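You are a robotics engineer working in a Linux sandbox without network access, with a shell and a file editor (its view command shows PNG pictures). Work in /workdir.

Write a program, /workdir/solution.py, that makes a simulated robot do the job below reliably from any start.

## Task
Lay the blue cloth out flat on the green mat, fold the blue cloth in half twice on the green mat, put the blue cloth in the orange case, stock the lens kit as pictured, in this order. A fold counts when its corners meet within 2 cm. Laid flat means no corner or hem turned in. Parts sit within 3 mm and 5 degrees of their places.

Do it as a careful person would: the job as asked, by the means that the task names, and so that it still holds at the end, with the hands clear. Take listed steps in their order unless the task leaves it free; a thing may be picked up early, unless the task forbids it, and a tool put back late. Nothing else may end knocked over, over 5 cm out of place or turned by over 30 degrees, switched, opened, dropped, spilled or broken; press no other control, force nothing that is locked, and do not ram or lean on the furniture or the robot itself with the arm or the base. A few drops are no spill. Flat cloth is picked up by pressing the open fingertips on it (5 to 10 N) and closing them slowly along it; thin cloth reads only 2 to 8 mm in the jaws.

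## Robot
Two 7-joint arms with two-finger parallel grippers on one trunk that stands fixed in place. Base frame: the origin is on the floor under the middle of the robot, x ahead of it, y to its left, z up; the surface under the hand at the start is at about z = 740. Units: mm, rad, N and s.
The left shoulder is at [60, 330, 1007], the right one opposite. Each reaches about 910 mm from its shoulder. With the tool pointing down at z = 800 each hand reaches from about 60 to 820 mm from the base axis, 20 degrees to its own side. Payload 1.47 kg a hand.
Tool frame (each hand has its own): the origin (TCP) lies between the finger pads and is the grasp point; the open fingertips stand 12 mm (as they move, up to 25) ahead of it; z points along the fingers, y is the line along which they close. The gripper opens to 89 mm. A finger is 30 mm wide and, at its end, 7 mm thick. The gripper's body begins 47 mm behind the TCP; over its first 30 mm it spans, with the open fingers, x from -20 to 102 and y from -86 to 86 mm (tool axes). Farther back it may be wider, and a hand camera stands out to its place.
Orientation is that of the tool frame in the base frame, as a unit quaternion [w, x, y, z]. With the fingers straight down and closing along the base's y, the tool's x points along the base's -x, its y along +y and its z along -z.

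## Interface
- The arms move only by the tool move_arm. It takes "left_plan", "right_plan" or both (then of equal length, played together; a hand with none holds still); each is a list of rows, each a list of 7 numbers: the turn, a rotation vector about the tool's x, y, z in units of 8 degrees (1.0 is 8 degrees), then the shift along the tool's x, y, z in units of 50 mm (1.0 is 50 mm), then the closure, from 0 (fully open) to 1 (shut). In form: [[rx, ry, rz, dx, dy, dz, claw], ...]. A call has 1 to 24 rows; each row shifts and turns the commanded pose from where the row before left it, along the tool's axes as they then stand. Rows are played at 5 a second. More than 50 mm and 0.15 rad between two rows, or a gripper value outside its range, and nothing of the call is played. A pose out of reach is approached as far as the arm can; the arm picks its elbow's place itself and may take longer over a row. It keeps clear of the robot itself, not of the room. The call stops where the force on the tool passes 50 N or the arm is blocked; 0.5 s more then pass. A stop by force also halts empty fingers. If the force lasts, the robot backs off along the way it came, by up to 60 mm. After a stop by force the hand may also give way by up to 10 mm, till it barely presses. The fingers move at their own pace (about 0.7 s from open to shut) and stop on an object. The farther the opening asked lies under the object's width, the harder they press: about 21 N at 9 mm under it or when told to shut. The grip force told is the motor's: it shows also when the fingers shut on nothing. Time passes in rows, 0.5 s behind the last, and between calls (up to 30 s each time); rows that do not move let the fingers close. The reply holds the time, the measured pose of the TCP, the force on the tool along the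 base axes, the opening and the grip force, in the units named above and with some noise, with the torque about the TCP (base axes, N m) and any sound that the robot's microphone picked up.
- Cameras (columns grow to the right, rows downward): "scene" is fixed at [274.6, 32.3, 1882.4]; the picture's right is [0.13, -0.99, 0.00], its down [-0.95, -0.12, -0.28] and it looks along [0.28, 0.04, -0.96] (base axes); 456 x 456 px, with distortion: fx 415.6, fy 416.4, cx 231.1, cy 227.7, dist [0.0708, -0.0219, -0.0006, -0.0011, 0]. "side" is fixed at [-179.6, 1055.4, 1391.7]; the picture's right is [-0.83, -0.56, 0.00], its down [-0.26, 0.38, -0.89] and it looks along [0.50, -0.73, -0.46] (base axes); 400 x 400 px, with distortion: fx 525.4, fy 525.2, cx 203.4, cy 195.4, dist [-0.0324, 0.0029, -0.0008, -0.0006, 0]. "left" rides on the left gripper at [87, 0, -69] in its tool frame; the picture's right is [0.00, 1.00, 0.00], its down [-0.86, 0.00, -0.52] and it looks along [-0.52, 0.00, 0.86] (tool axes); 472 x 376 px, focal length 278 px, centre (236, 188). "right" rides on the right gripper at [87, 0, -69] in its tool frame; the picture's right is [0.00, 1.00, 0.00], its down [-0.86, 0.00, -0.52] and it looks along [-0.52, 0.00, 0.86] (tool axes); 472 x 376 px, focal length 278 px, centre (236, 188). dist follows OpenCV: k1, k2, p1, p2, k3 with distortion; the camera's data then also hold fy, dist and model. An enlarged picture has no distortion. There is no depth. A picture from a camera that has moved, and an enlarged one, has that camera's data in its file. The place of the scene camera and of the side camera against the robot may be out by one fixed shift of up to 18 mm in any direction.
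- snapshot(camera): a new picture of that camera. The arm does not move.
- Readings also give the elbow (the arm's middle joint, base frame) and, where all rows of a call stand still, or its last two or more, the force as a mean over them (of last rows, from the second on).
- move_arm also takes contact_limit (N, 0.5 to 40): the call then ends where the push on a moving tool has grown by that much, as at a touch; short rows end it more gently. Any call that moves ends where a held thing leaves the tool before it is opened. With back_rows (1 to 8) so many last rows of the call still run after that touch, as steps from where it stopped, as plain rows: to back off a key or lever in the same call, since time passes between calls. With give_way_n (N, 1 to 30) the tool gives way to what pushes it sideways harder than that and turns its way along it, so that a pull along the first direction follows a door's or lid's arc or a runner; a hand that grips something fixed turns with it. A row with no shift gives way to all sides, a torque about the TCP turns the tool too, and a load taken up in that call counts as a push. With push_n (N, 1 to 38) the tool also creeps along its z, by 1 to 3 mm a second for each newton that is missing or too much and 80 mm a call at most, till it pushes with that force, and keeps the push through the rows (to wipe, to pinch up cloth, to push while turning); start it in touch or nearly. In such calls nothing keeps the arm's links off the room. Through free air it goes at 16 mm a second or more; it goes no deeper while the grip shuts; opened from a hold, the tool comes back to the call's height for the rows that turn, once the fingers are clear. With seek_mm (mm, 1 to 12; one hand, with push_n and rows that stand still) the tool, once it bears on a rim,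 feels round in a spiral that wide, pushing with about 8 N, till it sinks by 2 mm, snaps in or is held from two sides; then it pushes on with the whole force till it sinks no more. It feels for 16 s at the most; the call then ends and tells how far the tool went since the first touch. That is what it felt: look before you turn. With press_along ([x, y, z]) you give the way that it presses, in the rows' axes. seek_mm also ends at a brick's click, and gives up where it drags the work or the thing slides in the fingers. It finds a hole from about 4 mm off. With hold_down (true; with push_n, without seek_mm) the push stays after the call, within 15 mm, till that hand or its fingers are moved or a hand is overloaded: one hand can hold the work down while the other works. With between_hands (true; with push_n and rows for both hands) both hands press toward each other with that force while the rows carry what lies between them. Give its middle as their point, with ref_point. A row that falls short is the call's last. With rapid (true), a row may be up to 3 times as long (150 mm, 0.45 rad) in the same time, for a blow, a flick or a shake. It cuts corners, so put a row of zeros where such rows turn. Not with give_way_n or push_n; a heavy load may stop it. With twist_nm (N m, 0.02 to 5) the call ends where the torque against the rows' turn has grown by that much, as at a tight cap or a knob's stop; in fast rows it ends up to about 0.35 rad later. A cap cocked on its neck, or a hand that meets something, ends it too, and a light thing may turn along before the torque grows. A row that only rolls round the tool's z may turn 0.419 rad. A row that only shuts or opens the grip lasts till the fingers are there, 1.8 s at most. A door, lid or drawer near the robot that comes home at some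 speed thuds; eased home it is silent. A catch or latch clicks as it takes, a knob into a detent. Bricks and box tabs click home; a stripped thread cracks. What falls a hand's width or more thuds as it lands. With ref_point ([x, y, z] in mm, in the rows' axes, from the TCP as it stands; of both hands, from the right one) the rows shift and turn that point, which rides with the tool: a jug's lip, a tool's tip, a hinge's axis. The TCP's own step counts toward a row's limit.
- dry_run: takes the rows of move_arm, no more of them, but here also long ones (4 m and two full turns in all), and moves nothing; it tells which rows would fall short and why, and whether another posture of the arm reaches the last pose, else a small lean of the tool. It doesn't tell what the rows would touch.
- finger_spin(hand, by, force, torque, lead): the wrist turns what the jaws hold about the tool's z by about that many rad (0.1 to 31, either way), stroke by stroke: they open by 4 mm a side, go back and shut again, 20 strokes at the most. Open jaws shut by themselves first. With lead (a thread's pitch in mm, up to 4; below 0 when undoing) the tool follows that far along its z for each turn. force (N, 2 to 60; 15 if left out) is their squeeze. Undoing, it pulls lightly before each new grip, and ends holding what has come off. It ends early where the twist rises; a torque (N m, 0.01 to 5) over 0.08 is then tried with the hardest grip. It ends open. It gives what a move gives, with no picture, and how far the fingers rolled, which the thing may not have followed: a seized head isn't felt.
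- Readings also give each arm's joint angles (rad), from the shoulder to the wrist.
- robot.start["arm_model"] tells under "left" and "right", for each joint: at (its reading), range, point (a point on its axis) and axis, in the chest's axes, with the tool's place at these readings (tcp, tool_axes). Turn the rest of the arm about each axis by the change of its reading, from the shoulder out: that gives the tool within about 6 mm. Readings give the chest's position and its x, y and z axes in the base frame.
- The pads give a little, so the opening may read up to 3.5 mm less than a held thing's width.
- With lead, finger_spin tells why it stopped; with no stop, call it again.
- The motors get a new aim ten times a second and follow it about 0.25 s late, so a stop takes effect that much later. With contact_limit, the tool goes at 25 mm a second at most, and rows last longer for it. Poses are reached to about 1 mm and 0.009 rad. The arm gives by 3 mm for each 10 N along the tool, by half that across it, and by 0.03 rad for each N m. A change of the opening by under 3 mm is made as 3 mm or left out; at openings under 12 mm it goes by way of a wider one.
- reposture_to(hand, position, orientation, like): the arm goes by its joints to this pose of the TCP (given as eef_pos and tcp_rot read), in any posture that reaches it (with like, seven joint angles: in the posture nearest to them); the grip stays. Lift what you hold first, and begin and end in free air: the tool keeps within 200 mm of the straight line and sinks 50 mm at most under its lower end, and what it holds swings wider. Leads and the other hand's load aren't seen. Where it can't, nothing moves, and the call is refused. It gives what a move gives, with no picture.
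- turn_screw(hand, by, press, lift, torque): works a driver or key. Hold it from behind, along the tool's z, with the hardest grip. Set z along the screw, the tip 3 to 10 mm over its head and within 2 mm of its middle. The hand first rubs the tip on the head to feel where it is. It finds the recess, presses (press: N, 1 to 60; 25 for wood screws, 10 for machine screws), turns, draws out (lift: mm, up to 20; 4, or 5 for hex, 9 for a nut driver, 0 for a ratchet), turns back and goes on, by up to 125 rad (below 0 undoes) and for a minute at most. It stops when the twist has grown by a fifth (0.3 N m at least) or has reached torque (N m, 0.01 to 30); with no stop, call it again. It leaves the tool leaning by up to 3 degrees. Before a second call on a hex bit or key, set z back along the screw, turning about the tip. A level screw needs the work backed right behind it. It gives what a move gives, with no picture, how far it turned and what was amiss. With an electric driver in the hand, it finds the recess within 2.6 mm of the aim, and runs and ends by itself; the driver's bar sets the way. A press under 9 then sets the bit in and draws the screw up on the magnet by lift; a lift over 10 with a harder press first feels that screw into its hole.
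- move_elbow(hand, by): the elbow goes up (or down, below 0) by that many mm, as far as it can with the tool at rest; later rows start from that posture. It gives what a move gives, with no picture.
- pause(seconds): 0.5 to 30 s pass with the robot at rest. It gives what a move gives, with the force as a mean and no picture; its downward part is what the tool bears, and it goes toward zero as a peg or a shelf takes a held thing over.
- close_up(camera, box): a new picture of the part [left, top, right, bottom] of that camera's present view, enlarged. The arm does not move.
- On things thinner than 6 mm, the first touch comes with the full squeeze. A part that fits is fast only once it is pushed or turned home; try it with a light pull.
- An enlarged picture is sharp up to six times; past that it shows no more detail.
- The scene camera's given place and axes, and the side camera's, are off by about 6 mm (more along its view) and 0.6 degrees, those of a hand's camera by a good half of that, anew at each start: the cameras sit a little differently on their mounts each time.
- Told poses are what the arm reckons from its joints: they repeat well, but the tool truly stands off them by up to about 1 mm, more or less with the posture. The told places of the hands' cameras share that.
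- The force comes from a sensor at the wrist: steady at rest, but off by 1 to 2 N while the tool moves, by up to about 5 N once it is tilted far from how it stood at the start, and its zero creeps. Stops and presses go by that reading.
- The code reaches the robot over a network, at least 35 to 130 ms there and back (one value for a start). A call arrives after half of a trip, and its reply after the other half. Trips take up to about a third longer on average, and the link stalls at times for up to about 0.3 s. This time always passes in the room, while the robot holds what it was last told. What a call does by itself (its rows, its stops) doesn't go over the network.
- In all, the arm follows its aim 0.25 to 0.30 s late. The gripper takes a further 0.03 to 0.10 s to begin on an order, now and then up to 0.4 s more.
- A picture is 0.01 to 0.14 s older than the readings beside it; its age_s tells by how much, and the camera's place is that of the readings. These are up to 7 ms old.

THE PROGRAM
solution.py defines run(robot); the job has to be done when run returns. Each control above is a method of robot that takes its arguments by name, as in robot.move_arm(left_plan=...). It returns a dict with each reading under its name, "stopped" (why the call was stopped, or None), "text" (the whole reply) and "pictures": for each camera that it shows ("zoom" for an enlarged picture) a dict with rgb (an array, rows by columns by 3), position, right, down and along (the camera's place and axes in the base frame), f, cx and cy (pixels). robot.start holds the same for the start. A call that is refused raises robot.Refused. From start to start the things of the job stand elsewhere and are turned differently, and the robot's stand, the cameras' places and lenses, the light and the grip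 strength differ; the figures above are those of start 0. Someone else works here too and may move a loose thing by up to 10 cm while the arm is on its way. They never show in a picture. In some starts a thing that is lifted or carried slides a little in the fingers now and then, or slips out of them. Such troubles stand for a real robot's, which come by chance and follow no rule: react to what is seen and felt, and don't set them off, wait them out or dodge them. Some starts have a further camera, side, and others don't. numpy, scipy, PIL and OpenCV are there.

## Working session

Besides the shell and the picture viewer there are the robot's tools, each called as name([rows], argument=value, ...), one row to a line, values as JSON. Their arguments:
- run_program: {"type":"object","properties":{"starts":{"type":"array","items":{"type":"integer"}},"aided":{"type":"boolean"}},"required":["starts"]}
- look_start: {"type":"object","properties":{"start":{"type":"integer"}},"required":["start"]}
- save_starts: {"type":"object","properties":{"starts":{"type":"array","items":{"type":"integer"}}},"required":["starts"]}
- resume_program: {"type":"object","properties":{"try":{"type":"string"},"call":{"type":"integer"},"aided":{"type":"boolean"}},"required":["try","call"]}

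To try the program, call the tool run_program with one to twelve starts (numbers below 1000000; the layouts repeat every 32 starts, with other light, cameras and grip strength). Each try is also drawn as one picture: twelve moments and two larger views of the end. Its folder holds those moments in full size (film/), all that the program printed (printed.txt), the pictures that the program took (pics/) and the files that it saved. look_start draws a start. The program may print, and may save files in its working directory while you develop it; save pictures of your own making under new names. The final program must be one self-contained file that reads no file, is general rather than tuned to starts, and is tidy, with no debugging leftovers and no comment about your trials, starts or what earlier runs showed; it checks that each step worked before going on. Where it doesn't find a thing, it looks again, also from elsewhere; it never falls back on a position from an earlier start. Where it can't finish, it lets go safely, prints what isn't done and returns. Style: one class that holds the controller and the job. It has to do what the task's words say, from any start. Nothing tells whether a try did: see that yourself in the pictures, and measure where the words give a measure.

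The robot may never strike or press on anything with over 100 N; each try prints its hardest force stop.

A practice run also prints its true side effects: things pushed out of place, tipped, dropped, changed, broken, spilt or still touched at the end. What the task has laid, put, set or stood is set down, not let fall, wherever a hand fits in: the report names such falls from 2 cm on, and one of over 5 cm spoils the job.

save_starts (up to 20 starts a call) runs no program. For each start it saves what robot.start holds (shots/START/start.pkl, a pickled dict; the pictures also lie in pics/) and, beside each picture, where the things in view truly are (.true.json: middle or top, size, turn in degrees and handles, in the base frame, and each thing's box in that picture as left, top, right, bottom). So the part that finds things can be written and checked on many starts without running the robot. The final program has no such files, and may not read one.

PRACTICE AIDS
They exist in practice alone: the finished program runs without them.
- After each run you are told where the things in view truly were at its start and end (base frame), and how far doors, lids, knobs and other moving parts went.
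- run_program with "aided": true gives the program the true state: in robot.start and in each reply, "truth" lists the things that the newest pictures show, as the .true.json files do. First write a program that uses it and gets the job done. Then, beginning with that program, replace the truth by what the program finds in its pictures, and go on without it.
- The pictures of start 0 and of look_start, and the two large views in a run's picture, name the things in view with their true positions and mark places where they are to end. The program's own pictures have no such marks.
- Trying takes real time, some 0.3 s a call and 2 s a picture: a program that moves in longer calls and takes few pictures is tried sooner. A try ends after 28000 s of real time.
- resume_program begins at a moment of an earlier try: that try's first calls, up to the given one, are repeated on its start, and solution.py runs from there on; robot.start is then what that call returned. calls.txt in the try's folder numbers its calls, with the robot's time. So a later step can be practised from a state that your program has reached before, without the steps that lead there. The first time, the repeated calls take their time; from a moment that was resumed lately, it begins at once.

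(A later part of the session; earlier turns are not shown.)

```bash
cd /workdir && cat src/h_cloth.py
```

```text
    # ------------------------------------------------------------------------------ holding cloth

    def look_at_cloth(self):
        """The whole cloth as seen from above. It is sought first where it was left."""
        places = [self.cloth_place, self.work.centre, self.case.centre, self.work.at(0, 250), self.case.centre - [200, 0]]
        for _ in range(7):
            place = places.pop(0)
            hand, other = HANDS if place[1] > max(self.case.centre[1] + 110, -150) else HANDS[::-1]
            self.park(other)
            try:
                cloth = self.see_cloth(self.look_down(hand, place, 580, self.work.angle), place, 330)
            except Trouble:
                places.append(place)
                continue
            self.cloth_place = cloth.box().mean(0)
            if not cloth.cut_off or dist(place, self.cloth_place) < 20:
                return cloth
            places.insert(0, self.cloth_place)
        raise Trouble("the cloth is not to be seen")

    def cloth_below(self, hand):
        """The cloth as a hovering hand sees it round its fingertips."""
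        return self.see_cloth(self.picture(hand), tip_of(self.pose(hand)), 220)

    def holds_cloth(self, hand):
        return 0.7 < self.width(hand) < 30 and self.opening[hand] == 0

    def check_hold(self, *hands):
        for hand in hands:
            if not self.holds_cloth(hand):
                raise Trouble(f"the {hand} hand does not hold the cloth")

    def touch_down(self, clear, poses):
        """Bring the fingertips down at these poses till they touch, from that height on gently."""
        self.move(**{hand: self.way_to(hand, lifted(pose, clear)) for hand, pose in poses.items()})
        for hand, pose in poses.items():
            if not self.feel(hand, lifted(pose, -14), 2.5):
                raise Trouble("the fingers did not meet the table")

    def pinch(self, span=PINCH_SPAN, clear=20.0, drift=(0, 0), **poses):
        """Press the open fingertips on the cloth at these poses and gather it between them, drifting meanwhile."""
        self.opening.update({hand: span for hand in poses})
        self.touch_down(clear, poses)
        for _ in range(3):
            if max(tip_of(self.pose(hand))[2] for hand in poses) > TABLE + 5:
                self.play({hand: [self.row(hand)] * 3 for hand in poses}, push_n=7)
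        rows = {hand: [self.row(hand)] * 2 for hand in poses}
        for opening in np.linspace(span, 0, 10)[1:]:
            for hand in poses:
                self.opening[hand] = opening
                rows[hand].append(self.row(hand, shift=[*drift, 0] @ self.axes(hand) / 9))
        self.play({hand: rows[hand] + [self.row(hand)] * 2 for hand in poses}, push_n=7)
        for _ in range(2):
            if max(map(self.width, poses)) > 14:
                self.play({hand: [self.row(hand)] * 3 for hand in poses}, push_n=7)
        self.move(step=15, **{hand: self.raised(hand, 25) for hand in poses})
        self.check_hold(*poses)

    def can_pinch(self, point):
        """Whether the fingers have level ground round a point: on the mat, or on the floor of the case."""
        return point[0] > self.front + 28 and (self.case.outside(point, *CASE_HALF) > 38 or self.compartment().outside(point, 58, 58) < 0)

    def least_tilts(self, span):
        """How much the hands have to lean apart with their fingertips that far from each other."""
        return {hand: tilt * (span < self.CLOSE) for hand, tilt in self.LEAN_APART.items()}

    def edge_pose(self, hand, point, along, inward, least_tilt, span=PINCH_SPAN):
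        """The pose for a pinch that makes a tuck along the hem, just beyond a point of it."""
        point = point + 18 * along + (self.HEM + span / 2) * inward
        yaw = nearest(bearing(along), self.work.angle + 90, 180)
        tilt, margin = self.lean_for(hand, yaw, point)
        if margin < 8 or not self.can_pinch(point):
            raise Trouble(f"the hem is out of the {hand} hand's reach")
        return tip_pose(point, 0, yaw, max(tilt, least_tilt, key=abs))

    def carry(self, frame, sides, stations, step):
        """Take the hands abreast through stations (ahead, height, roll) of a place."""
        def poses(hand, tilt):
            return [tip_pose(frame.at(ahead, sides[hand]), height, frame.angle + 90, tilt, roll) for ahead, height, roll in stations]

        tilts = self.least_tilts(sides["left"] - sides["right"])
        tilts["right"] = max(np.arange(np.clip(self.pose("right")[4], tilts["right"], 40), 41, 2),
                             key=lambda tilt: min(20, *(reach_margin("right", pose) for pose in poses("right", tilt))))
        self.move(step=step, **{hand: [within_reach(hand, pose) for pose in poses(hand, tilts[hand])] for hand in HANDS})
        self.check_hold(*sides)

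    def hang(self, stations):
        """Lift the cloth by both hands and draw it taut between them; tell where they then are."""
        right, span = -122, dist(*(tip_of(self.pose(hand)) for hand in HANDS))
        self.carry(self.work, {"right": right, "left": right + max(span - 30, 175)}, stations, 30)
        pose = self.pose("left")
        pose[:2] += (right + 400 - self.work.local(tip_of(pose))[1]) * self.work.left
        self.feel("left", pose, 2.5)
        self.check_hold(*HANDS)
        return {"right": right, "left": self.work.local(tip_of(self.pose("left")))[1] - 5}

    def shake(self):
        """Flap the hanging cloth, so that what clings to it falls free."""
        swings = [35, 35, -35, -35, 35, 35, -35, -35, 0, 0, 0]
        self.play({hand: [self.row(hand, shift=[*swing * self.work.ahead, 0] @ self.axes(hand)) for swing in swings] for hand in HANDS})
        self.check_hold(*HANDS)

    def lay_away(self):
        """Hang the cloth and lay it down away from the robot, so that its free edge lies near."""
        sides = self.hang([(-90, 300, 0), (-245, 300, 0)])
        self.note("span", sides["left"] - sides["right"], self.width("left"), self.width("right"))
        self.shake()
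        self.carry(self.work, sides, [(-245, 280, 0), (-100, 210, 0), (115, 25, 0)], 25)
        self.free_side = NEAR

    def lay_toward(self):
        """Hang the cloth and lay it down toward the robot, so that its free edge lies far."""
        sides = self.hang([(-40, 280, -15), (130, 280, -35)])
        self.carry(self.work, sides, [(130, 255, -35), (40, 215, -35), (-110, 70, -20), (-160, 35, 0)], 20)
        self.free_side = FAR

    def slide(self, strokes_by_hand, back=0):
        """Press the shut fingertips on the cloth and slide its top layer, first that far the other way.

        A stroke is a point, a shift and a yaw.
        """
        points = [point for point, _, _ in strokes_by_hand.values()]
        tilts = self.least_tilts(dist(*points) if len(points) > 1 else np.inf)
        poses = {hand: tip_pose(point, 0, yaw, max(self.lean_for(hand, yaw, point, point + shift)[0], tilts[hand], key=abs))
                 for hand, (point, shift, yaw) in strokes_by_hand.items()}
        self.opening.update({hand: 0 for hand in poses})
        self.touch_down(25, poses)
        rows = {hand: [self.row(hand)] * 2 for hand in poses}
        for share in (-1, 1) if back else (1,):
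            legs = {hand: share * back * unit(shift) + max(share, 0) * shift for hand, (_, shift, _) in strokes_by_hand.items()}
            steps = int(max(map(np.linalg.norm, legs.values())) / 9) + 2
            for hand, leg in legs.items():
                rows[hand] += [self.row(hand, shift=[*leg / steps, 0] @ self.axes(hand))] * steps + [self.row(hand)]
        self.play(rows, push_n=3)
        self.move(**{hand: self.raised(hand, 130) for hand in poses})

    def drag(self, cloth, side):
        """Slide the spread cloth by two corners; this pulls out ridges and tucks behind them."""
        work = self.work
        length = np.clip(CLOTH_SIDE / 2 - np.max(work.local(cloth.outline)[:, 0] * side), 65, 140)
        outwards = {hand: side * work.ahead + left * work.left for hand, left in SIDE.items()}
        points = {hand: cloth.farthest(outward) - 20 * outward for hand, outward in outwards.items()}
        if side == NEAR:
            length = min(length, min(point[0] for point in points.values()) - self.front - 28)
        if length > 25:
            self.slide({hand: (points[hand], length * (side * work.ahead + 0.04 * left * work.left), work.angle + 90)
                        for hand, left in SIDE.items()})

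    def widen(self, ends):
        """Slide the two ends of the free hem apart; this pulls out the pleats that cross it."""
        along, lack = unit(ends["left"] - ends["right"]), HEM_LENGTH - dist(*ends.values())
        self.slide({hand: (ends[hand] - 16 * left * along + 16 * self.free_side * perp(along), share * lack * left * along, self.work.angle + 90)
                    for (hand, left), share in zip(SIDE.items(), (0.6, 0.5))})

    def stretch(self, tips, square):
        """Slide the corner that lies worst, and the one opposite, out to where they belong."""
        worst = np.argmax(np.linalg.norm(square - tips, axis=1))
        pair, strokes_by_hand = sorted([worst, (worst + 2) % 4], key=lambda index: -square[index] @ self.work.left), {}
        for hand, index in zip(HANDS, pair):
            outward = unit(square[index] - square.mean(0))
            yaw = nearest(bearing(outward) + 90, azimuth(hand, tips[index]), 180)
            strokes_by_hand[hand] = tips[index] - 16 * outward, square[index] - tips[index] + 3 * outward, yaw
        self.slide(strokes_by_hand)

    def unroll(self, edge, inward, lack):
        """Rub the spread cloth in from a point of its edge and out again. What was curled under there stays behind."""
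        hand, other = HANDS if self.work.local(edge)[1] > -20 else HANDS[::-1]
        self.park(other)
        self.note("unroll", lack)
        yaw = nearest(bearing(inward) + 90, azimuth(hand, edge), 180)
        self.slide({hand: (edge + 9 * inward, -(3 + lack / 2) * inward, yaw)}, back=min(25 + lack, 55))

    def smooth(self, cloth):
        """Pull a corner out that lacks cloth; where that did not help or does not fit, unroll the edge."""
        tips, square = cloth.flat_corners(self.work.angle)
        tip, corner = max(zip(tips, square), key=lambda pair: dist(*pair))
        dents, stretched, self.stretched = cloth.dents(square), self.stretched, None
        sharp = dist(tip, corner) < 9 or cloth.breadth(tip, unit(corner - square.mean(0))) < 33
        if not dents or dist(tip, corner) > 5 and sharp and (stretched is None or dist(stretched, corner) > 60):
            self.stretched = corner
            return self.stretch(tips, square)
        for dent in dents[:2]:
            self.unroll(*dent)

    def slip_off(self, *hands):
        """Open the leaning fingers a little and draw them back off the cloth."""
        self.set_jaws(**{hand: 24 for hand in hands})
        self.move(step=15, **{hand: self.pose(hand) - [*45 * self.axes(hand)[:, 2], 0, 0, 0] for hand in hands})

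    def put_cloth_down(self):
        """Lay whatever the hands hold of the cloth on the mat, let go, and lift the hands clear."""
        work, holding = self.work, [hand for hand in HANDS if self.holds_cloth(hand)]
        crowded = self.state.get("stopped") or "other arm" in self.state.get("text", "")
        if any(tip_of(self.pose(hand))[2] > TABLE + 45 for hand in holding):
            hand, other = HANDS if "left" in holding else HANDS[::-1]
            self.set_jaws(**{other: FULL_OPENING})
            self.step_aside(other)
            self.park(other)
            stations = [(-130, 400), (-110, 280), (70, 20)]
            self.move(step=30, **{hand: [self.raised(hand, 350)] + [self.reaching(hand, work.at(ahead, 0), height, work.angle + 45)
                                                                    for ahead, height in stations]})
            self.cloth_place, holding = work.centre, [hand]
        if holding:
            self.set_jaws(**{hand: self.PINCH_SPAN + 15 for hand in holding})
        if crowded:
            self.step_aside("right")
        low = [hand for hand in HANDS if tip_of(self.pose(hand))[2] < TABLE + 120]
        if low:
            self.move(**{hand: self.raised(hand, 130) for hand in low})
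        self.opening.update({hand: FULL_OPENING for hand in HANDS})

    def free_hands(self):
        """Put the cloth down. Where the arms cannot lay it out, they just lower it."""
        try:
            self.put_cloth_down()
        except Trouble as trouble:
            self.tell(f"Putting the cloth down: {trouble}.")
            self.withdraw()

    # ------------------------------------------------------------------------------ laying flat

    def take_anywhere(self, hand, cloth):
        """Lift the cloth, by its likeliest corner if the hand can get at that."""
        grips = [(corner.doubt, corner.point + np.clip(corner.clean - 18, 34, 46) * corner.inward, corner.inward)
                 for corner in cloth.corners]
        grips += [(20 + depth / 10, point + depth * inward, inward)
                  for depth in (30, 60) for point, inward in map(cloth.along_outline, cloth.outline[::45])]
        for doubt, point, inward in sorted(grips, key=lambda grip: grip[0] + self.chance.uniform(0, 1)):
            yaw = nearest(bearing(inward) + 90, azimuth(hand, point) + 30 * SIDE[hand], 180)
            tilt, margin = self.lean_for(hand, yaw, point)
            if margin > 10 and self.can_pinch(point):
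                self.note("doubt", doubt)
                self.pinch(clear=60, **{hand: tip_pose(point, 0, yaw, tilt)})
                return self.move(step=35, **{hand: self.raised(hand, 110)})
        raise Trouble("the cloth is out of reach")

    def draw_out(self, cloth):
        """Hang the cloth from the left hand and lay it out in a line. What hung lowest, a corner, trails last."""
        work = self.work
        self.park("right")
        self.take_anywhere("left", cloth)
        stations = [(-80, -40, 310, 0), (-120, -175, 435, 0), (-115, -165, 400, 0), (60, 235, 25, -10)]
        way = [within_reach("left", tip_pose(work.at(ahead, side), height, work.angle + 60, tilt))
               for ahead, side, height, tilt in stations]
        self.move(step=35, left=way[:2])
        self.check_hold("left")
        self.move(step=25, left=way[2:])
        self.check_hold("left")

    def take_tail(self, cloth, tip):
        """Pinch the drawn out cloth with the right hand, close to its trailing tip."""
        points, depths = cloth.inner_points()
        away, yaw = np.linalg.norm(points - tip, axis=1), self.work.angle + 66
        for point in points[np.argsort(away + 9 * np.maximum(away - 34, 0) - 4 * np.minimum(depths, 25))[:200]]:
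            tilt, margin = self.lean_for("right", yaw, point) if self.can_pinch(point) else (0, 0)
            if margin > 10:
                return self.pinch(clear=35, right=tip_pose(point, 0, yaw, max(tilt, 22)))
        raise Trouble("the cloth is out of reach")

    def unfurl(self, cloth):
        """Take what hangs lowest with one hand after the other, till they hold neighbouring corners and the cloth falls open."""
        work = self.work
        self.draw_out(cloth)
        held = tip_of(self.pose("left"))[:2]
        cloth = self.see_cloth(self.look_from("right", work.at(-90, -110), 360, work.at(-50, -10)), work.at(-40, 0), 250)
        tip = max(cloth.outline, key=lambda point: dist(point, held))
        self.note("length", dist(tip, held), self.width("left"))
        if dist(tip, held) < 240:
            self.cloth_place = (tip + held) / 2
            return
        self.take_tail(cloth, tip)
        for regrips_left in (1, 0):
            self.lay_away()
            self.set_jaws(left=self.PINCH_SPAN + 15)
            cloth = self.see_cloth(self.look_down("left", work.at(-20, 40), 520, work.angle), work.centre, 300)
            self.note("area", cloth.area / 900)
            held, tip = tip_of(self.pose("right"))[:2], cloth.farthest(0.2 * work.left - work.ahead)
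            if (cloth.is_spread() or cloth.free_hem(work.angle, NEAR) or not regrips_left
                    or self.width("right") > self.BUNCHED or not 205 < dist(tip, held) < 310):
                return
            along = unit(held - tip)
            self.note("P", 0)
            self.pinch(44, 30, left=self.edge_pose("left", tip, along, perp(along), 0, 44))

    def lay_anew(self, ends):
        """Take the cloth by the ends of its free edge and lay it down from the other side."""
        side = self.free_side
        along, tilts = unit(ends["left"] - ends["right"]), self.least_tilts(dist(*ends.values()) - 36)
        self.pinch(**{hand: self.edge_pose(hand, ends[hand], -left * along, side * perp(along), tilts[hand])
                      for hand, left in SIDE.items()})
        (self.lay_toward if side == NEAR else self.lay_away)()
        self.opening.update({hand: FULL_OPENING for hand in HANDS})
        self.move(step=10, **{hand: within_reach(hand, self.pose(hand) + [*(30 * side * self.work.ahead), 0, 0, 0, 0]) for hand in HANDS})

    def open_cloth(self, cloth, done):
        """One go at opening the cloth further. `done` names the goes since it was last gathered up; tell this one's name."""
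        work, last = self.work, done[-1] if done else None
        self.cloth_place = work.centre
        ends = cloth.free_hem(work.angle, self.free_side)
        if self.case.outside(cloth.centre, *CASE_HALF) < 20:
            self.park("left")
            self.take_anywhere("right", cloth)
            return "gathered"
        if last == "stuck" or done.count("laid") > 3 or not (ends or cloth.is_spread()):
            self.unfurl(cloth)
            return "gathered"
        if cloth.is_spread() and (last == "laid" or cloth.outline[:, 0].min() < self.front + 5):
            self.drag(cloth, self.free_side if last == "laid" else FAR)
            return "dragged"
        if (cloth.area > 0.8 * CLOTH_SIDE ** 2 and done[-7:] != ["smoothed"] * 7
                and dist(cloth.centre, work.centre) < 90 and self.lies_on_mat(cloth)):
            self.smooth(cloth)
            return "smoothed"
        if ends and dist(*ends.values()) < 262 and last != "widened" and all(map(self.can_pinch, ends.values())):
            self.widen(ends)
            return "widened"
        self.lay_anew(ends or cloth.side_corners(cloth.frame(work.angle), self.free_side))
        return "laid"
```

```bash
cd /workdir && cat src/a_head.py src/b_cloth.py
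```

```text
"""Lay the cloth flat, fold it twice, put it in the case and stock the lens kit.

Lengths are in mm and angles in degrees, in the robot's base frame. A hand's pose is the array
[x, y, z, yaw, tilt, roll]: yaw is the bearing of the tool's x axis (the camera's side), tilt leans
the fingers toward that side, and roll leans them to the left of it.
"""
from contextlib import suppress
from copy import copy
from dataclasses import dataclass
from functools import partial

import cv2
import numpy as np
from scipy.interpolate import CubicHermiteSpline
from scipy.ndimage import gaussian_filter1d, map_coordinates
from scipy.optimize import least_squares
from scipy.spatial import KDTree
from scipy.spatial.transform import Rotation

HANDS = ("left", "right")
SIDE = {"left": 1, "right": -1}
SHOULDER = {"left": np.array([60.0, 330.0, 1007.0]), "right": np.array([60.0, -330.0, 1007.0])}
CAMERA_IN_TOOL = np.array([87.0, 0.0, -69.0])
CAMERA_AXES = Rotation.from_euler("ZX", [90, -31.2], degrees=True).as_matrix()
FINGER_ROW = 242
FULL_OPENING = 89.0
TABLE = 740.0
CLOTH_SIDE = 300.0
HEM_LENGTH = 293.0
TRAIL = 114.0
NEAR, FAR = -1, 1


class Trouble(Exception):
    """A step did not work out."""


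# ---------------------------------------------------------------------------------- geometry

def unit(v):
    return np.asarray(v, float) / np.linalg.norm(v)


def heading(angle):
    return np.array([np.cos(np.radians(angle)), np.sin(np.radians(angle))])


def bearing(v):
    return float(np.degrees(np.arctan2(v[1], v[0])))


def nearest(angle, target, period=360.0):
    """The angle that is equivalent to `angle` and nearest to `target`."""
    return target + (angle - target + period / 2) % period - period / 2


def perp(v):
    return np.array([-v[1], v[0]])


def dist(a, b):
    return float(np.linalg.norm(np.asarray(a)[:2] - np.asarray(b)[:2]))


def gaps(points, others):
    """The distance from each point to the nearest of the others."""
    return KDTree(others).query(points)[0]


def grid(middle, spans, steps):
    axes = [m + np.arange(-span, span + step / 2, step) for m, span, step in zip(middle, spans, steps)]
    return np.stack(np.meshgrid(*axes), -1).reshape(-1, len(axes))


def border(polygon, count):
    """That many points along each side of a polygon."""
    return np.concatenate([np.linspace(a, b, count, endpoint=False) for a, b in zip(polygon, np.roll(polygon, -1, 0))])


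@dataclass
class Frame:
    """A place on the table with a direction."""
    centre: np.ndarray
    angle: float

    @property
    def ahead(self):
        return heading(self.angle)

    @property
    def left(self):
        return heading(self.angle + 90)

    def at(self, ahead, left):
        return self.centre + np.multiply.outer(ahead, self.ahead) + np.multiply.outer(left, self.left)

    def local(self, points):
        return (np.asarray(points, float)[..., :2] - self.centre) @ np.column_stack([self.ahead, self.left])

    def corners(self, ahead, left):
        return np.array([self.at(i * ahead, j * left) for i, j in ((-1, -1), (1, -1), (1, 1), (-1, 1))])

    def outside(self, points, ahead, left):
        """How far points lie outside a rectangle round this place; below zero they lie inside."""
        beyond = np.abs(self.local(points)) - [ahead, left]
        return np.linalg.norm(np.maximum(beyond, 0), axis=-1) + np.minimum(beyond.max(-1), 0)


def trailing(start, goal):
    """The places through which a hitch takes what trails behind it from one place to another without a skid."""
    tails = [place.at(-TRAIL, 0) for place in (start, goal)]
    track = CubicHermiteSpline([0, 1], tails, [0.8 * dist(*tails) * place.ahead for place in (start, goal)])
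    places = [start]
    for share in np.linspace(0, 1, 400):
        angle = nearest(bearing(track(share, 1)), places[-1].angle)
        place = Frame(track(share) + TRAIL * heading(angle), angle)
        if dist(place.centre, places[-1].centre) > 11 or share == 1:
            places.append(place)
    return places


def azimuth(hand, point):
    return bearing(np.asarray(point)[:2] - SHOULDER[hand][:2])


def tool_axes(yaw, tilt, roll=0.0):
    return Rotation.from_euler("ZXY", [yaw, roll, -tilt], degrees=True).as_matrix() * [1, -1, -1]


def tool_angles(axes):
    yaw, roll, pitch = Rotation.from_matrix(axes * [1, -1, -1]).as_euler("ZXY", degrees=True)
    return yaw, -pitch, roll


def tip_in_tool(tilt):
    """Where the shut fingertips pinch: a leaning finger stands on its heel."""
    return np.array([-12.0 * np.clip(tilt / 8.0, -1, 1), 0.0, 25.0])


def tip_pose(point, height, yaw, tilt=0.0, roll=0.0):
    """The pose that puts the shut fingertips `height` above a point of the table."""
    tip = np.array([point[0], point[1], TABLE + height])
    return np.array([*(tip - tool_axes(yaw, tilt, roll) @ tip_in_tool(tilt)), yaw, tilt, roll])


def grip_pose(point, height, yaw, tilt):
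    """The pose that puts the middle of the pads `height` above a point of the table."""
    return np.array([*([point[0], point[1], TABLE + height] - 13.0 * tool_axes(yaw, tilt)[:, 2]), yaw, tilt, 0.0])


def rolled_pose(point, height, facing, lean, turn):
    """The pose for shut fingertips that lean toward `facing` and are rolled about themselves by `turn`."""
    axes = tool_axes(facing, lean) @ Rotation.from_euler("z", -turn, degrees=True).as_matrix()
    return np.array([*([point[0], point[1], TABLE + height] - 25.0 * axes[:, 2]), *tool_angles(axes)])


def lifted(pose, height):
    return pose + [0, 0, height, 0, 0, 0]


def tip_of(pose):
    return pose[:3] + tool_axes(*pose[3:]) @ tip_in_tool(pose[4])


def camera_pose(point, height, yaw, tilt):
    """The pose that puts the hand's camera `height` above a point of the table."""
    eye = np.array([point[0], point[1], TABLE + height])
    return np.array([*(eye - tool_axes(yaw, tilt) @ CAMERA_IN_TOOL), yaw, tilt, 0.0])


def reach_margin(hand, pose):
    """How much farther the arm could stretch at this pose."""
    z = tool_axes(*pose[3:])[:, 2]
    flange = pose[:3] - 247.0 * z - SHOULDER[hand]
    along = flange @ z
    return 649.0 - np.hypot(np.linalg.norm(flange - along * z) - 76.0, along)


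def within_reach(hand, pose):
    """A pose with the same fingertips, leant away from the shoulder if the reach asks for it."""
    tip, outward = tip_of(pose), heading(azimuth(hand, pose) - pose[3])
    for _ in range(14):
        if reach_margin(hand, pose) > 10:
            break
        pose = tip_pose(tip, tip[2] - TABLE, pose[3], *(pose[4:] + 2 * outward))
    return pose


# ---------------------------------------------------------------------------------- pictures

class View:
    """A picture with its camera.

    `mount` is the camera's true shift and turn from its told place, in its own axes, and `green`
    is the colour in which it sees the mat.
    """

    def __init__(self, picture, mount=np.zeros(6), green=np.full(3, 128.0)):
        self.rgb, self.green = picture["rgb"], green
        axes = Rotation.from_matrix(np.column_stack([picture["right"], picture["down"], picture["along"]]))
        self.eye = picture["position"] + axes.apply(mount[:3])
        self.axes = (axes * Rotation.from_rotvec(mount[3:], degrees=True)).as_matrix()
        self.focal = float(picture["f"])
        self.centre = np.array([picture["cx"], picture["cy"]], float) - 0.5

    def project(self, points):
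        local = (np.asarray(points, float) - self.eye) @ self.axes
        return local[..., :2] / np.maximum(local[..., 2:], 1.0) * self.focal + self.centre

    def on_level(self, pixels, z):
        """Where the rays through these pixels meet the level z."""
        flat = (np.asarray(pixels, float) - self.centre) / self.focal
        rays = np.concatenate([flat, np.ones_like(flat[..., :1])], -1) @ self.axes.T
        return self.eye[:2] + rays[..., :2] * (z - self.eye[2]) / np.minimum(rays[..., 2:], -1e-3)

    def shows(self, pixels):
        return ((pixels >= 1) & (pixels <= np.array(self.rgb.shape[1::-1]) - 2)).all(-1)

    def without_fingers(self):
        """The same view with the open fingers painted over in the mat's colour."""
        view = copy(self)
        view.rgb = self.rgb.copy()
        view.rgb[FINGER_ROW - 12:, :145] = view.rgb[FINGER_ROW - 12:, -145:] = self.green
        return view

    def plan(self, middle, half, z=TABLE + 1, step=1.0):
        """The picture redrawn as a map of the level z."""
        origin = np.round(np.asarray(middle)[:2] - half)
        xs, ys = (o + np.arange(0, 2 * h, step) for o, h in zip(origin, np.broadcast_to(half, 2)))
        x, y = np.meshgrid(xs, ys)
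        pixels = self.project(np.stack([x, y, np.full_like(x, z)], -1)).astype(np.float32)
        rgb = cv2.remap(self.rgb, pixels[..., 0], pixels[..., 1], cv2.INTER_LINEAR)
        return Plan(rgb, self.shows(pixels), origin, step, self.green)

    def likeliest(self, outlines):
        """The index of the outline whose strokes have most contrast across them."""
        middles, normals = crossings(self.project(outlines))
        light = np.log(cv2.GaussianBlur(self.rgb.astype(np.float32), (0, 0), 0.8) + 8)
        contrast = np.abs(sample(light, middles + 3 * normals) - sample(light, middles - 3 * normals)).mean(-1)
        return np.argmax(np.minimum(contrast, 0.7).mean(1))

    def fit(self, outline, guess, spread, reaches):
        """Adjust the parameters of an outline till its strokes lie on edges of the picture.

        Returns the parameters and the share of the strokes in view that found an edge.
        """
        image, found = cv2.GaussianBlur(self.rgb.astype(np.float32), (0, 0), 0.8), np.array(guess, float)
        for reach in reaches:
            middles, normals = crossings(self.project(outline(found)))
            offsets = np.arange(-reach, reach + 0.1, 0.125)
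            probes = middles[:, None] + offsets[:, None] * normals[:, None]
            change = np.linalg.norm(sample(image, probes + normals[:, None]) - sample(image, probes - normals[:, None]), axis=2)
            best = np.argmax(gaussian_filter1d(change, 3, axis=1) * (1 - 0.3 * (offsets / reach) ** 2), 1)
            edges, seen = middles + offsets[best, None] * normals, self.shows(middles)
            weights = seen * np.clip(change.max(1) / 12 - 0.3, 0, 1)

            def misses(parameters):
                return ((self.project(outline(parameters)).mean(1) - edges) * normals).sum(1)

            found = least_squares(lambda parameters: np.r_[weights * misses(parameters) / (reach / 5), (parameters - guess) / spread],
                                  found, loss="cauchy", x_scale=spread).x
        return found, ((np.abs(misses(found)) < reach / 2) & (weights > 0.2)).sum() / max(seen.sum(), 1)


def sample(image, pixels):
    """The picture's values at pixels of any shape."""
    layers = np.moveaxis(np.atleast_3d(image), -1, 0)
    return np.stack([map_coordinates(layer, [pixels[..., 1], pixels[..., 0]], order=1, mode="nearest") for layer in layers], -1)


def mean_over(layer, zone):
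    """The mean of a layer over a zone round each pixel."""
    return cv2.filter2D(layer.astype(np.float32), -1, (zone / zone.sum()).astype(np.float32))


def strokes(points):
    return np.stack([points[:-1], points[1:]], 1)


def crossings(ends):
    """The middles of strokes in a picture, and the directions across them."""
    normals = (ends[..., 1, :] - ends[..., 0, :]) @ [[0, 1], [-1, 0]]
    return ends.mean(-2), normals / np.linalg.norm(normals, axis=-1, keepdims=True)


def circle(centre, z, radius, count=48):
    rim = np.asarray(centre)[:2] + radius * heading(np.linspace(0, 360, count + 1)).T
    return np.column_stack([rim, np.full(count + 1, z)])


@dataclass
class Plan:
    """A map of a level: columns run along x and rows along y."""
    rgb: np.ndarray
    seen: np.ndarray
    origin: np.ndarray
    step: float
    green: np.ndarray

    def match(self, *colours):
        """How well each pixel has one of these colours, from 0 to 1."""
        r, g, b = np.moveaxis(np.log((cv2.GaussianBlur(self.rgb.astype(np.float32), (0, 0), 0.7) + 4) / (self.green + 4)), -1, 0)
        tones = np.stack([r - g, b - g, (r + g + b) / 3], -1)
        miss = np.min([np.linalg.norm((tones - tone) / leeway, axis=-1) for tone, leeway in colours], 0)
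        return (np.clip(3.2 - 2 * miss, 0, 1) * self.seen).astype(np.float32)

    def mean_round(self, layer, outer, inner=-1.0):
        """The mean of a layer over a disc or a ring round each pixel."""
        span = np.arange(-int(outer / self.step), int(outer / self.step) + 1) * self.step
        radius = np.hypot(*np.meshgrid(span, span))
        return mean_over(layer, (radius <= outer) & (radius > inner))

    def patches(self, mask, least):
        """The connected patches of a mask that cover at least that area, largest first."""
        count, labels, stats, _ = cv2.connectedComponentsWithStats(mask.astype(np.uint8))
        return [labels == label for label in 1 + np.argsort(-stats[1:, 4]) if stats[label, 4] * self.step ** 2 >= least]

    def points(self, mask):
        return self.world(np.argwhere(mask)[:, ::-1])

    def peak(self, score, possible=None):
        """The point with the highest score, among those that `possible` allows, and that score."""
        points = self.points(np.ones_like(self.seen))
        score = score.ravel() * (possible(points) if possible else 1)
        return points[np.argmax(score)], float(score.max())

    def inside(self, polygon):
        corners = np.round(self.pixels(polygon)).astype(np.int32)
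        return cv2.fillPoly(np.zeros(self.seen.shape, np.uint8), [corners], 1) > 0

    def world(self, pixels):
        return self.origin + self.step * np.asarray(pixels, float)

    def pixels(self, points):
        return (np.asarray(points, float)[..., :2] - self.origin) / self.step

    def sample(self, layer, points):
        at = np.round(self.pixels(points)).astype(int)
        return layer[np.clip(at[..., 1], 0, layer.shape[0] - 1), np.clip(at[..., 0], 0, layer.shape[1] - 1)]


# ---------------------------------------------------------------------------------- the cloth

@dataclass
class Corner:
    """A sharp turn of the cloth's outline, with the two straight runs that leave it."""
    point: np.ndarray
    edges: np.ndarray
    lengths: np.ndarray
    angle: float
    blunt: float
    clean: float

    @property
    def inward(self):
        return unit(self.edges.sum(0))

    @property
    def doubt(self):
        """Near zero for a true corner that lies flat and free."""
        return (max(abs(self.angle - 92) - 4, 0) / 12 + max(self.blunt - 2.5, 0) / 2
                + max(55 - self.lengths.min(), 0) / 25 + max(65 - self.clean, 0) / 25)


class Cloth:
    """The blue cloth as it shows on a map of the table."""

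    def __init__(self, plan):
        self.plan = plan
        r, g, b = np.moveaxis(cv2.GaussianBlur(plan.rgb.astype(np.float32), (0, 0), 0.8 / plan.step) + 2, -1, 0)
        blueness = (b - g) / (b + g)
        blue = (blueness > 0.07) & ((b - r) / (b + r) > 0.15) & plan.seen
        count, labels, stats, _ = cv2.connectedComponentsWithStats(blue.astype(np.uint8))
        if count < 2 or stats[1:, 4].max() * plan.step ** 2 < 1500:
            raise Trouble("the cloth is not in view")
        body = (labels == 1 + np.argmax(stats[1:, 4])).astype(np.uint8)
        contour = max(cv2.findContours(body, cv2.RETR_EXTERNAL, cv2.CHAIN_APPROX_NONE)[0], key=len)
        self.mask = cv2.drawContours(np.zeros_like(body), [contour], -1, 1, -1)
        self.area = float(self.mask.sum()) * plan.step ** 2
        self.centre = plan.world(np.argwhere(self.mask).mean(0)[::-1])
        self.cut_off = bool((cv2.dilate(self.mask, np.ones((5, 5), np.uint8), borderValue=0).astype(bool)
                             & ~np.pad(plan.seen[1:-1, 1:-1], 1)).any())
        self.outline = self._resample(plan.world(contour[:, 0]))
        self.creases = self._creases(np.log(b), np.log(r))
        self.corners = sorted(self._corners(), key=lambda corner: corner.doubt)

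    @staticmethod
    def _resample(points):
        """The outline anticlockwise, one point to the millimetre."""
        points = gaussian_filter1d(points, 1.0, axis=0, mode="wrap")
        if cv2.contourArea(points.astype(np.float32), True) < 0:
            points = points[::-1]
        closed = np.vstack([points, points[:1]])
        run = np.r_[0, np.cumsum(np.linalg.norm(np.diff(closed, axis=0), axis=1))]
        return np.column_stack([np.interp(np.arange(run[-1]), run, closed[:, i]) for i in (0, 1)])

    def _creases(self, *channels):
        """Where shading or a hem shows that the cloth is not one smooth layer."""
        step = self.plan.step
        inner = (cv2.distanceTransform(self.mask, cv2.DIST_L2, 3) * step > 3.5).astype(np.float32)

        def blur(layer, sigma):
            weight = cv2.GaussianBlur(inner, (0, 0), sigma / step)
            return cv2.GaussianBlur(layer * inner, (0, 0), sigma / step) / np.maximum(weight, 1e-3)

        blue, red = channels
        shade = np.abs(blur(blue, 1.8) - blur(blue, 9.0)) / 0.055
        sheen = np.abs(blur(red - blue, 1.8) - blur(red - blue, 9.0)) / 0.09
        return (np.maximum(shade, sheen) > 1) & (inner > 0)

    def _straight_run(self, index, way):
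        """The line along which the outline leaves a point, and how far it keeps to it."""
        points = self.outline[(index + way * np.arange(330)) % len(self.outline)]
        length = 22
        while True:
            part = points[4:length]
            middle = part.mean(0)
            along = np.linalg.svd(part - middle, full_matrices=False)[2][0]
            along *= np.sign(along @ (part[-1] - part[0]))
            ahead = points[length:length + 6]
            if len(ahead) < 6 or np.abs((ahead - middle) @ perp(along)).max() > 2.0 + length / 100:
                return middle, along, length
            length += 4

    def _corners(self):
        line, span = self.outline, 12
        back, ahead = np.roll(line, span, 0) - line, np.roll(line, -span, 0) - line
        turn = np.degrees(np.arctan2(ahead[:, 0] * back[:, 1] - ahead[:, 1] * back[:, 0], (back * ahead).sum(1))) % 360
        sharpest = np.min([np.roll(turn, k) for k in range(-span, span + 1)], 0)
        creases = self.plan.world(np.argwhere(self.creases)[:, ::-1])
        for index in np.flatnonzero((turn == sharpest) & (turn < 135)):
            (p, a, length_a), (q, b, length_b) = self._straight_run(index, 1), self._straight_run(index, -1)
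            angle = np.degrees(np.arccos(np.clip(a @ b, -1, 1)))
            if not 30 < angle < 150:
                continue
            point = p + a * np.linalg.solve(np.column_stack([a, -b]), q - p)[0]
            radii = np.sort(np.linalg.norm(creases - point, axis=1))
            enough = int(25 / self.plan.step ** 2)
            clean = radii[enough] if len(radii) > enough else CLOTH_SIDE
            blunt = np.linalg.norm(line - point, axis=1).min()
            if blunt > 8:
                point = line[index]
            yield Corner(point, np.array([a, b]), np.array([length_a, length_b], float), angle, blunt, clean)

    def along_outline(self, point, length=0):
        """The outline's point at that distance round from `point`, and the inward normal there."""
        line = self.outline
        index = np.argmin(np.linalg.norm(line - point, axis=1)) + int(length)
        return line[index % len(line)], perp(unit(line[(index + 12) % len(line)] - line[(index - 12) % len(line)]))

    def inner_points(self):
        """Points all over the cloth, and how far each lies inside its outline."""
        points = self.plan.points(self.mask)[::7]
        return points, self.plan.sample(cv2.distanceTransform(self.mask, cv2.DIST_L2, 5), points) * self.plan.step

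    def box(self):
        """The corners, anticlockwise, of the smallest rectangle round the cloth."""
        corners = cv2.boxPoints(cv2.minAreaRect(self.outline.astype(np.float32))).astype(float)
        return corners if cv2.contourArea(corners.astype(np.float32), True) > 0 else corners[::-1]

    def frame(self, angle):
        """The middle of the cloth's box, facing along the side that is nearest to that angle."""
        box = self.box()
        return Frame(box.mean(0), nearest(bearing(box[1] - box[0]), angle, 90))

    def farthest(self, direction):
        return self.outline[np.argmax(self.outline @ direction)]

    def edge(self, frame, axis, sign, across):
        """Where the outline crosses an axis of a frame on one side, that far off the axis."""
        local = frame.local(self.outline)
        reach = sign * local[np.abs(local[:, 1 - axis] - across) < 14, axis]
        if len(reach) < 10:
            raise Trouble("the cloth does not lie where it did")
        return sign * float(np.median(reach[reach > reach.max() - 10]))

    def side_corners(self, square, side):
        """For each hand, the corner at its end of the near or the far side."""
        return {hand: self.farthest(side * square.ahead + left * square.left) for hand, left in SIDE.items()}

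    def flat_corners(self, angle):
        """Where the four corners of the spread cloth lie, and where they belong in the flat square that fits it best."""
        half, rough = HEM_LENGTH / 2, self.frame(angle)
        x, y, angle = least_squares(lambda place: Frame(place[:2], place[2]).outside(self.outline[::6], half, half),
                                    [*rough.centre, rough.angle], loss="cauchy", f_scale=2).x
        square = Frame(np.array([x, y]), angle).corners(half, half)
        return np.array([self.farthest(corner - [x, y]) for corner in square]), square

    def breadth(self, tip, outward):
        """How broad the cloth is just behind a tip: about 20 at a sharp corner, and more at one that is turned in."""
        behind, across = Frame(tip, bearing(outward)).local(self.outline).T
        return float(np.ptp(across[behind > -8]))

    def is_spread(self):
        return self.area > 0.73 * CLOTH_SIDE ** 2

    def free_hem(self, angle, side):
        """For each hand its end of a whole straight hem along the near or far side; None if none shows there.

        A cloth that is folded into a triangle shows hems too, but they are doubled and slant by half a right angle.
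        """
        hems, most_slant = [], np.interp(self.area / CLOTH_SIDE ** 2, [0.38, 0.42, 0.49, 0.51], [0, 27, 27, 43])
        for turn in (0, -18, 18, -35, 35):
            ends = self.side_corners(Frame(self.centre, angle + turn), side)
            length, slant = dist(*ends.values()), abs(nearest(bearing(ends["left"] - ends["right"]) - 90 - angle, 0))
            if 185 < length < 315 and slant < most_slant and gaps(np.linspace(*ends.values()), self.outline).max() < 28:
                hems.append((length - slant, ends))
        return max(hems, key=lambda hem: hem[0])[1] if hems else None

    def dents(self, square):
        """Where the outline stays well inside its square, worst first: the point, the inward direction and the lack."""
        rim, dents = border(square, 30), []
        lacks = gaps(rim, self.outline)
        for index in np.argsort(-lacks):
            edge, inward = self.along_outline(rim[index])
            if lacks[index] > 6.5 and all(dist(edge, other) > 70 for other, _, _ in dents):
                dents.append((edge, inward, lacks[index]))
        return dents

    def is_flat(self, leeway):
        """Whether the cloth fills its whole square, with no corner or hem turned in."""
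        tips, square = self.flat_corners(0)
        return (not self.cut_off and np.linalg.norm(tips - square, axis=1).max() < 6 + leeway
                and gaps(border(square, 30), self.outline).max() < 5.5 + leeway)

    def is_folded(self, folds):
        """Whether the cloth fills the rectangle, and no more, that it has when folded once or twice."""
        box = self.box()
        sides = np.sort([dist(box[0], box[1]), dist(box[1], box[2])])
        least, most, gap = {1: ((138, 285), (160, 312), 20), 2: ((135, 135), (170, 170), 40)}[folds]
        return not self.cut_off and (least < sides).all() and (sides < most).all() and gaps(border(box, 30), self.outline).max() < gap
```

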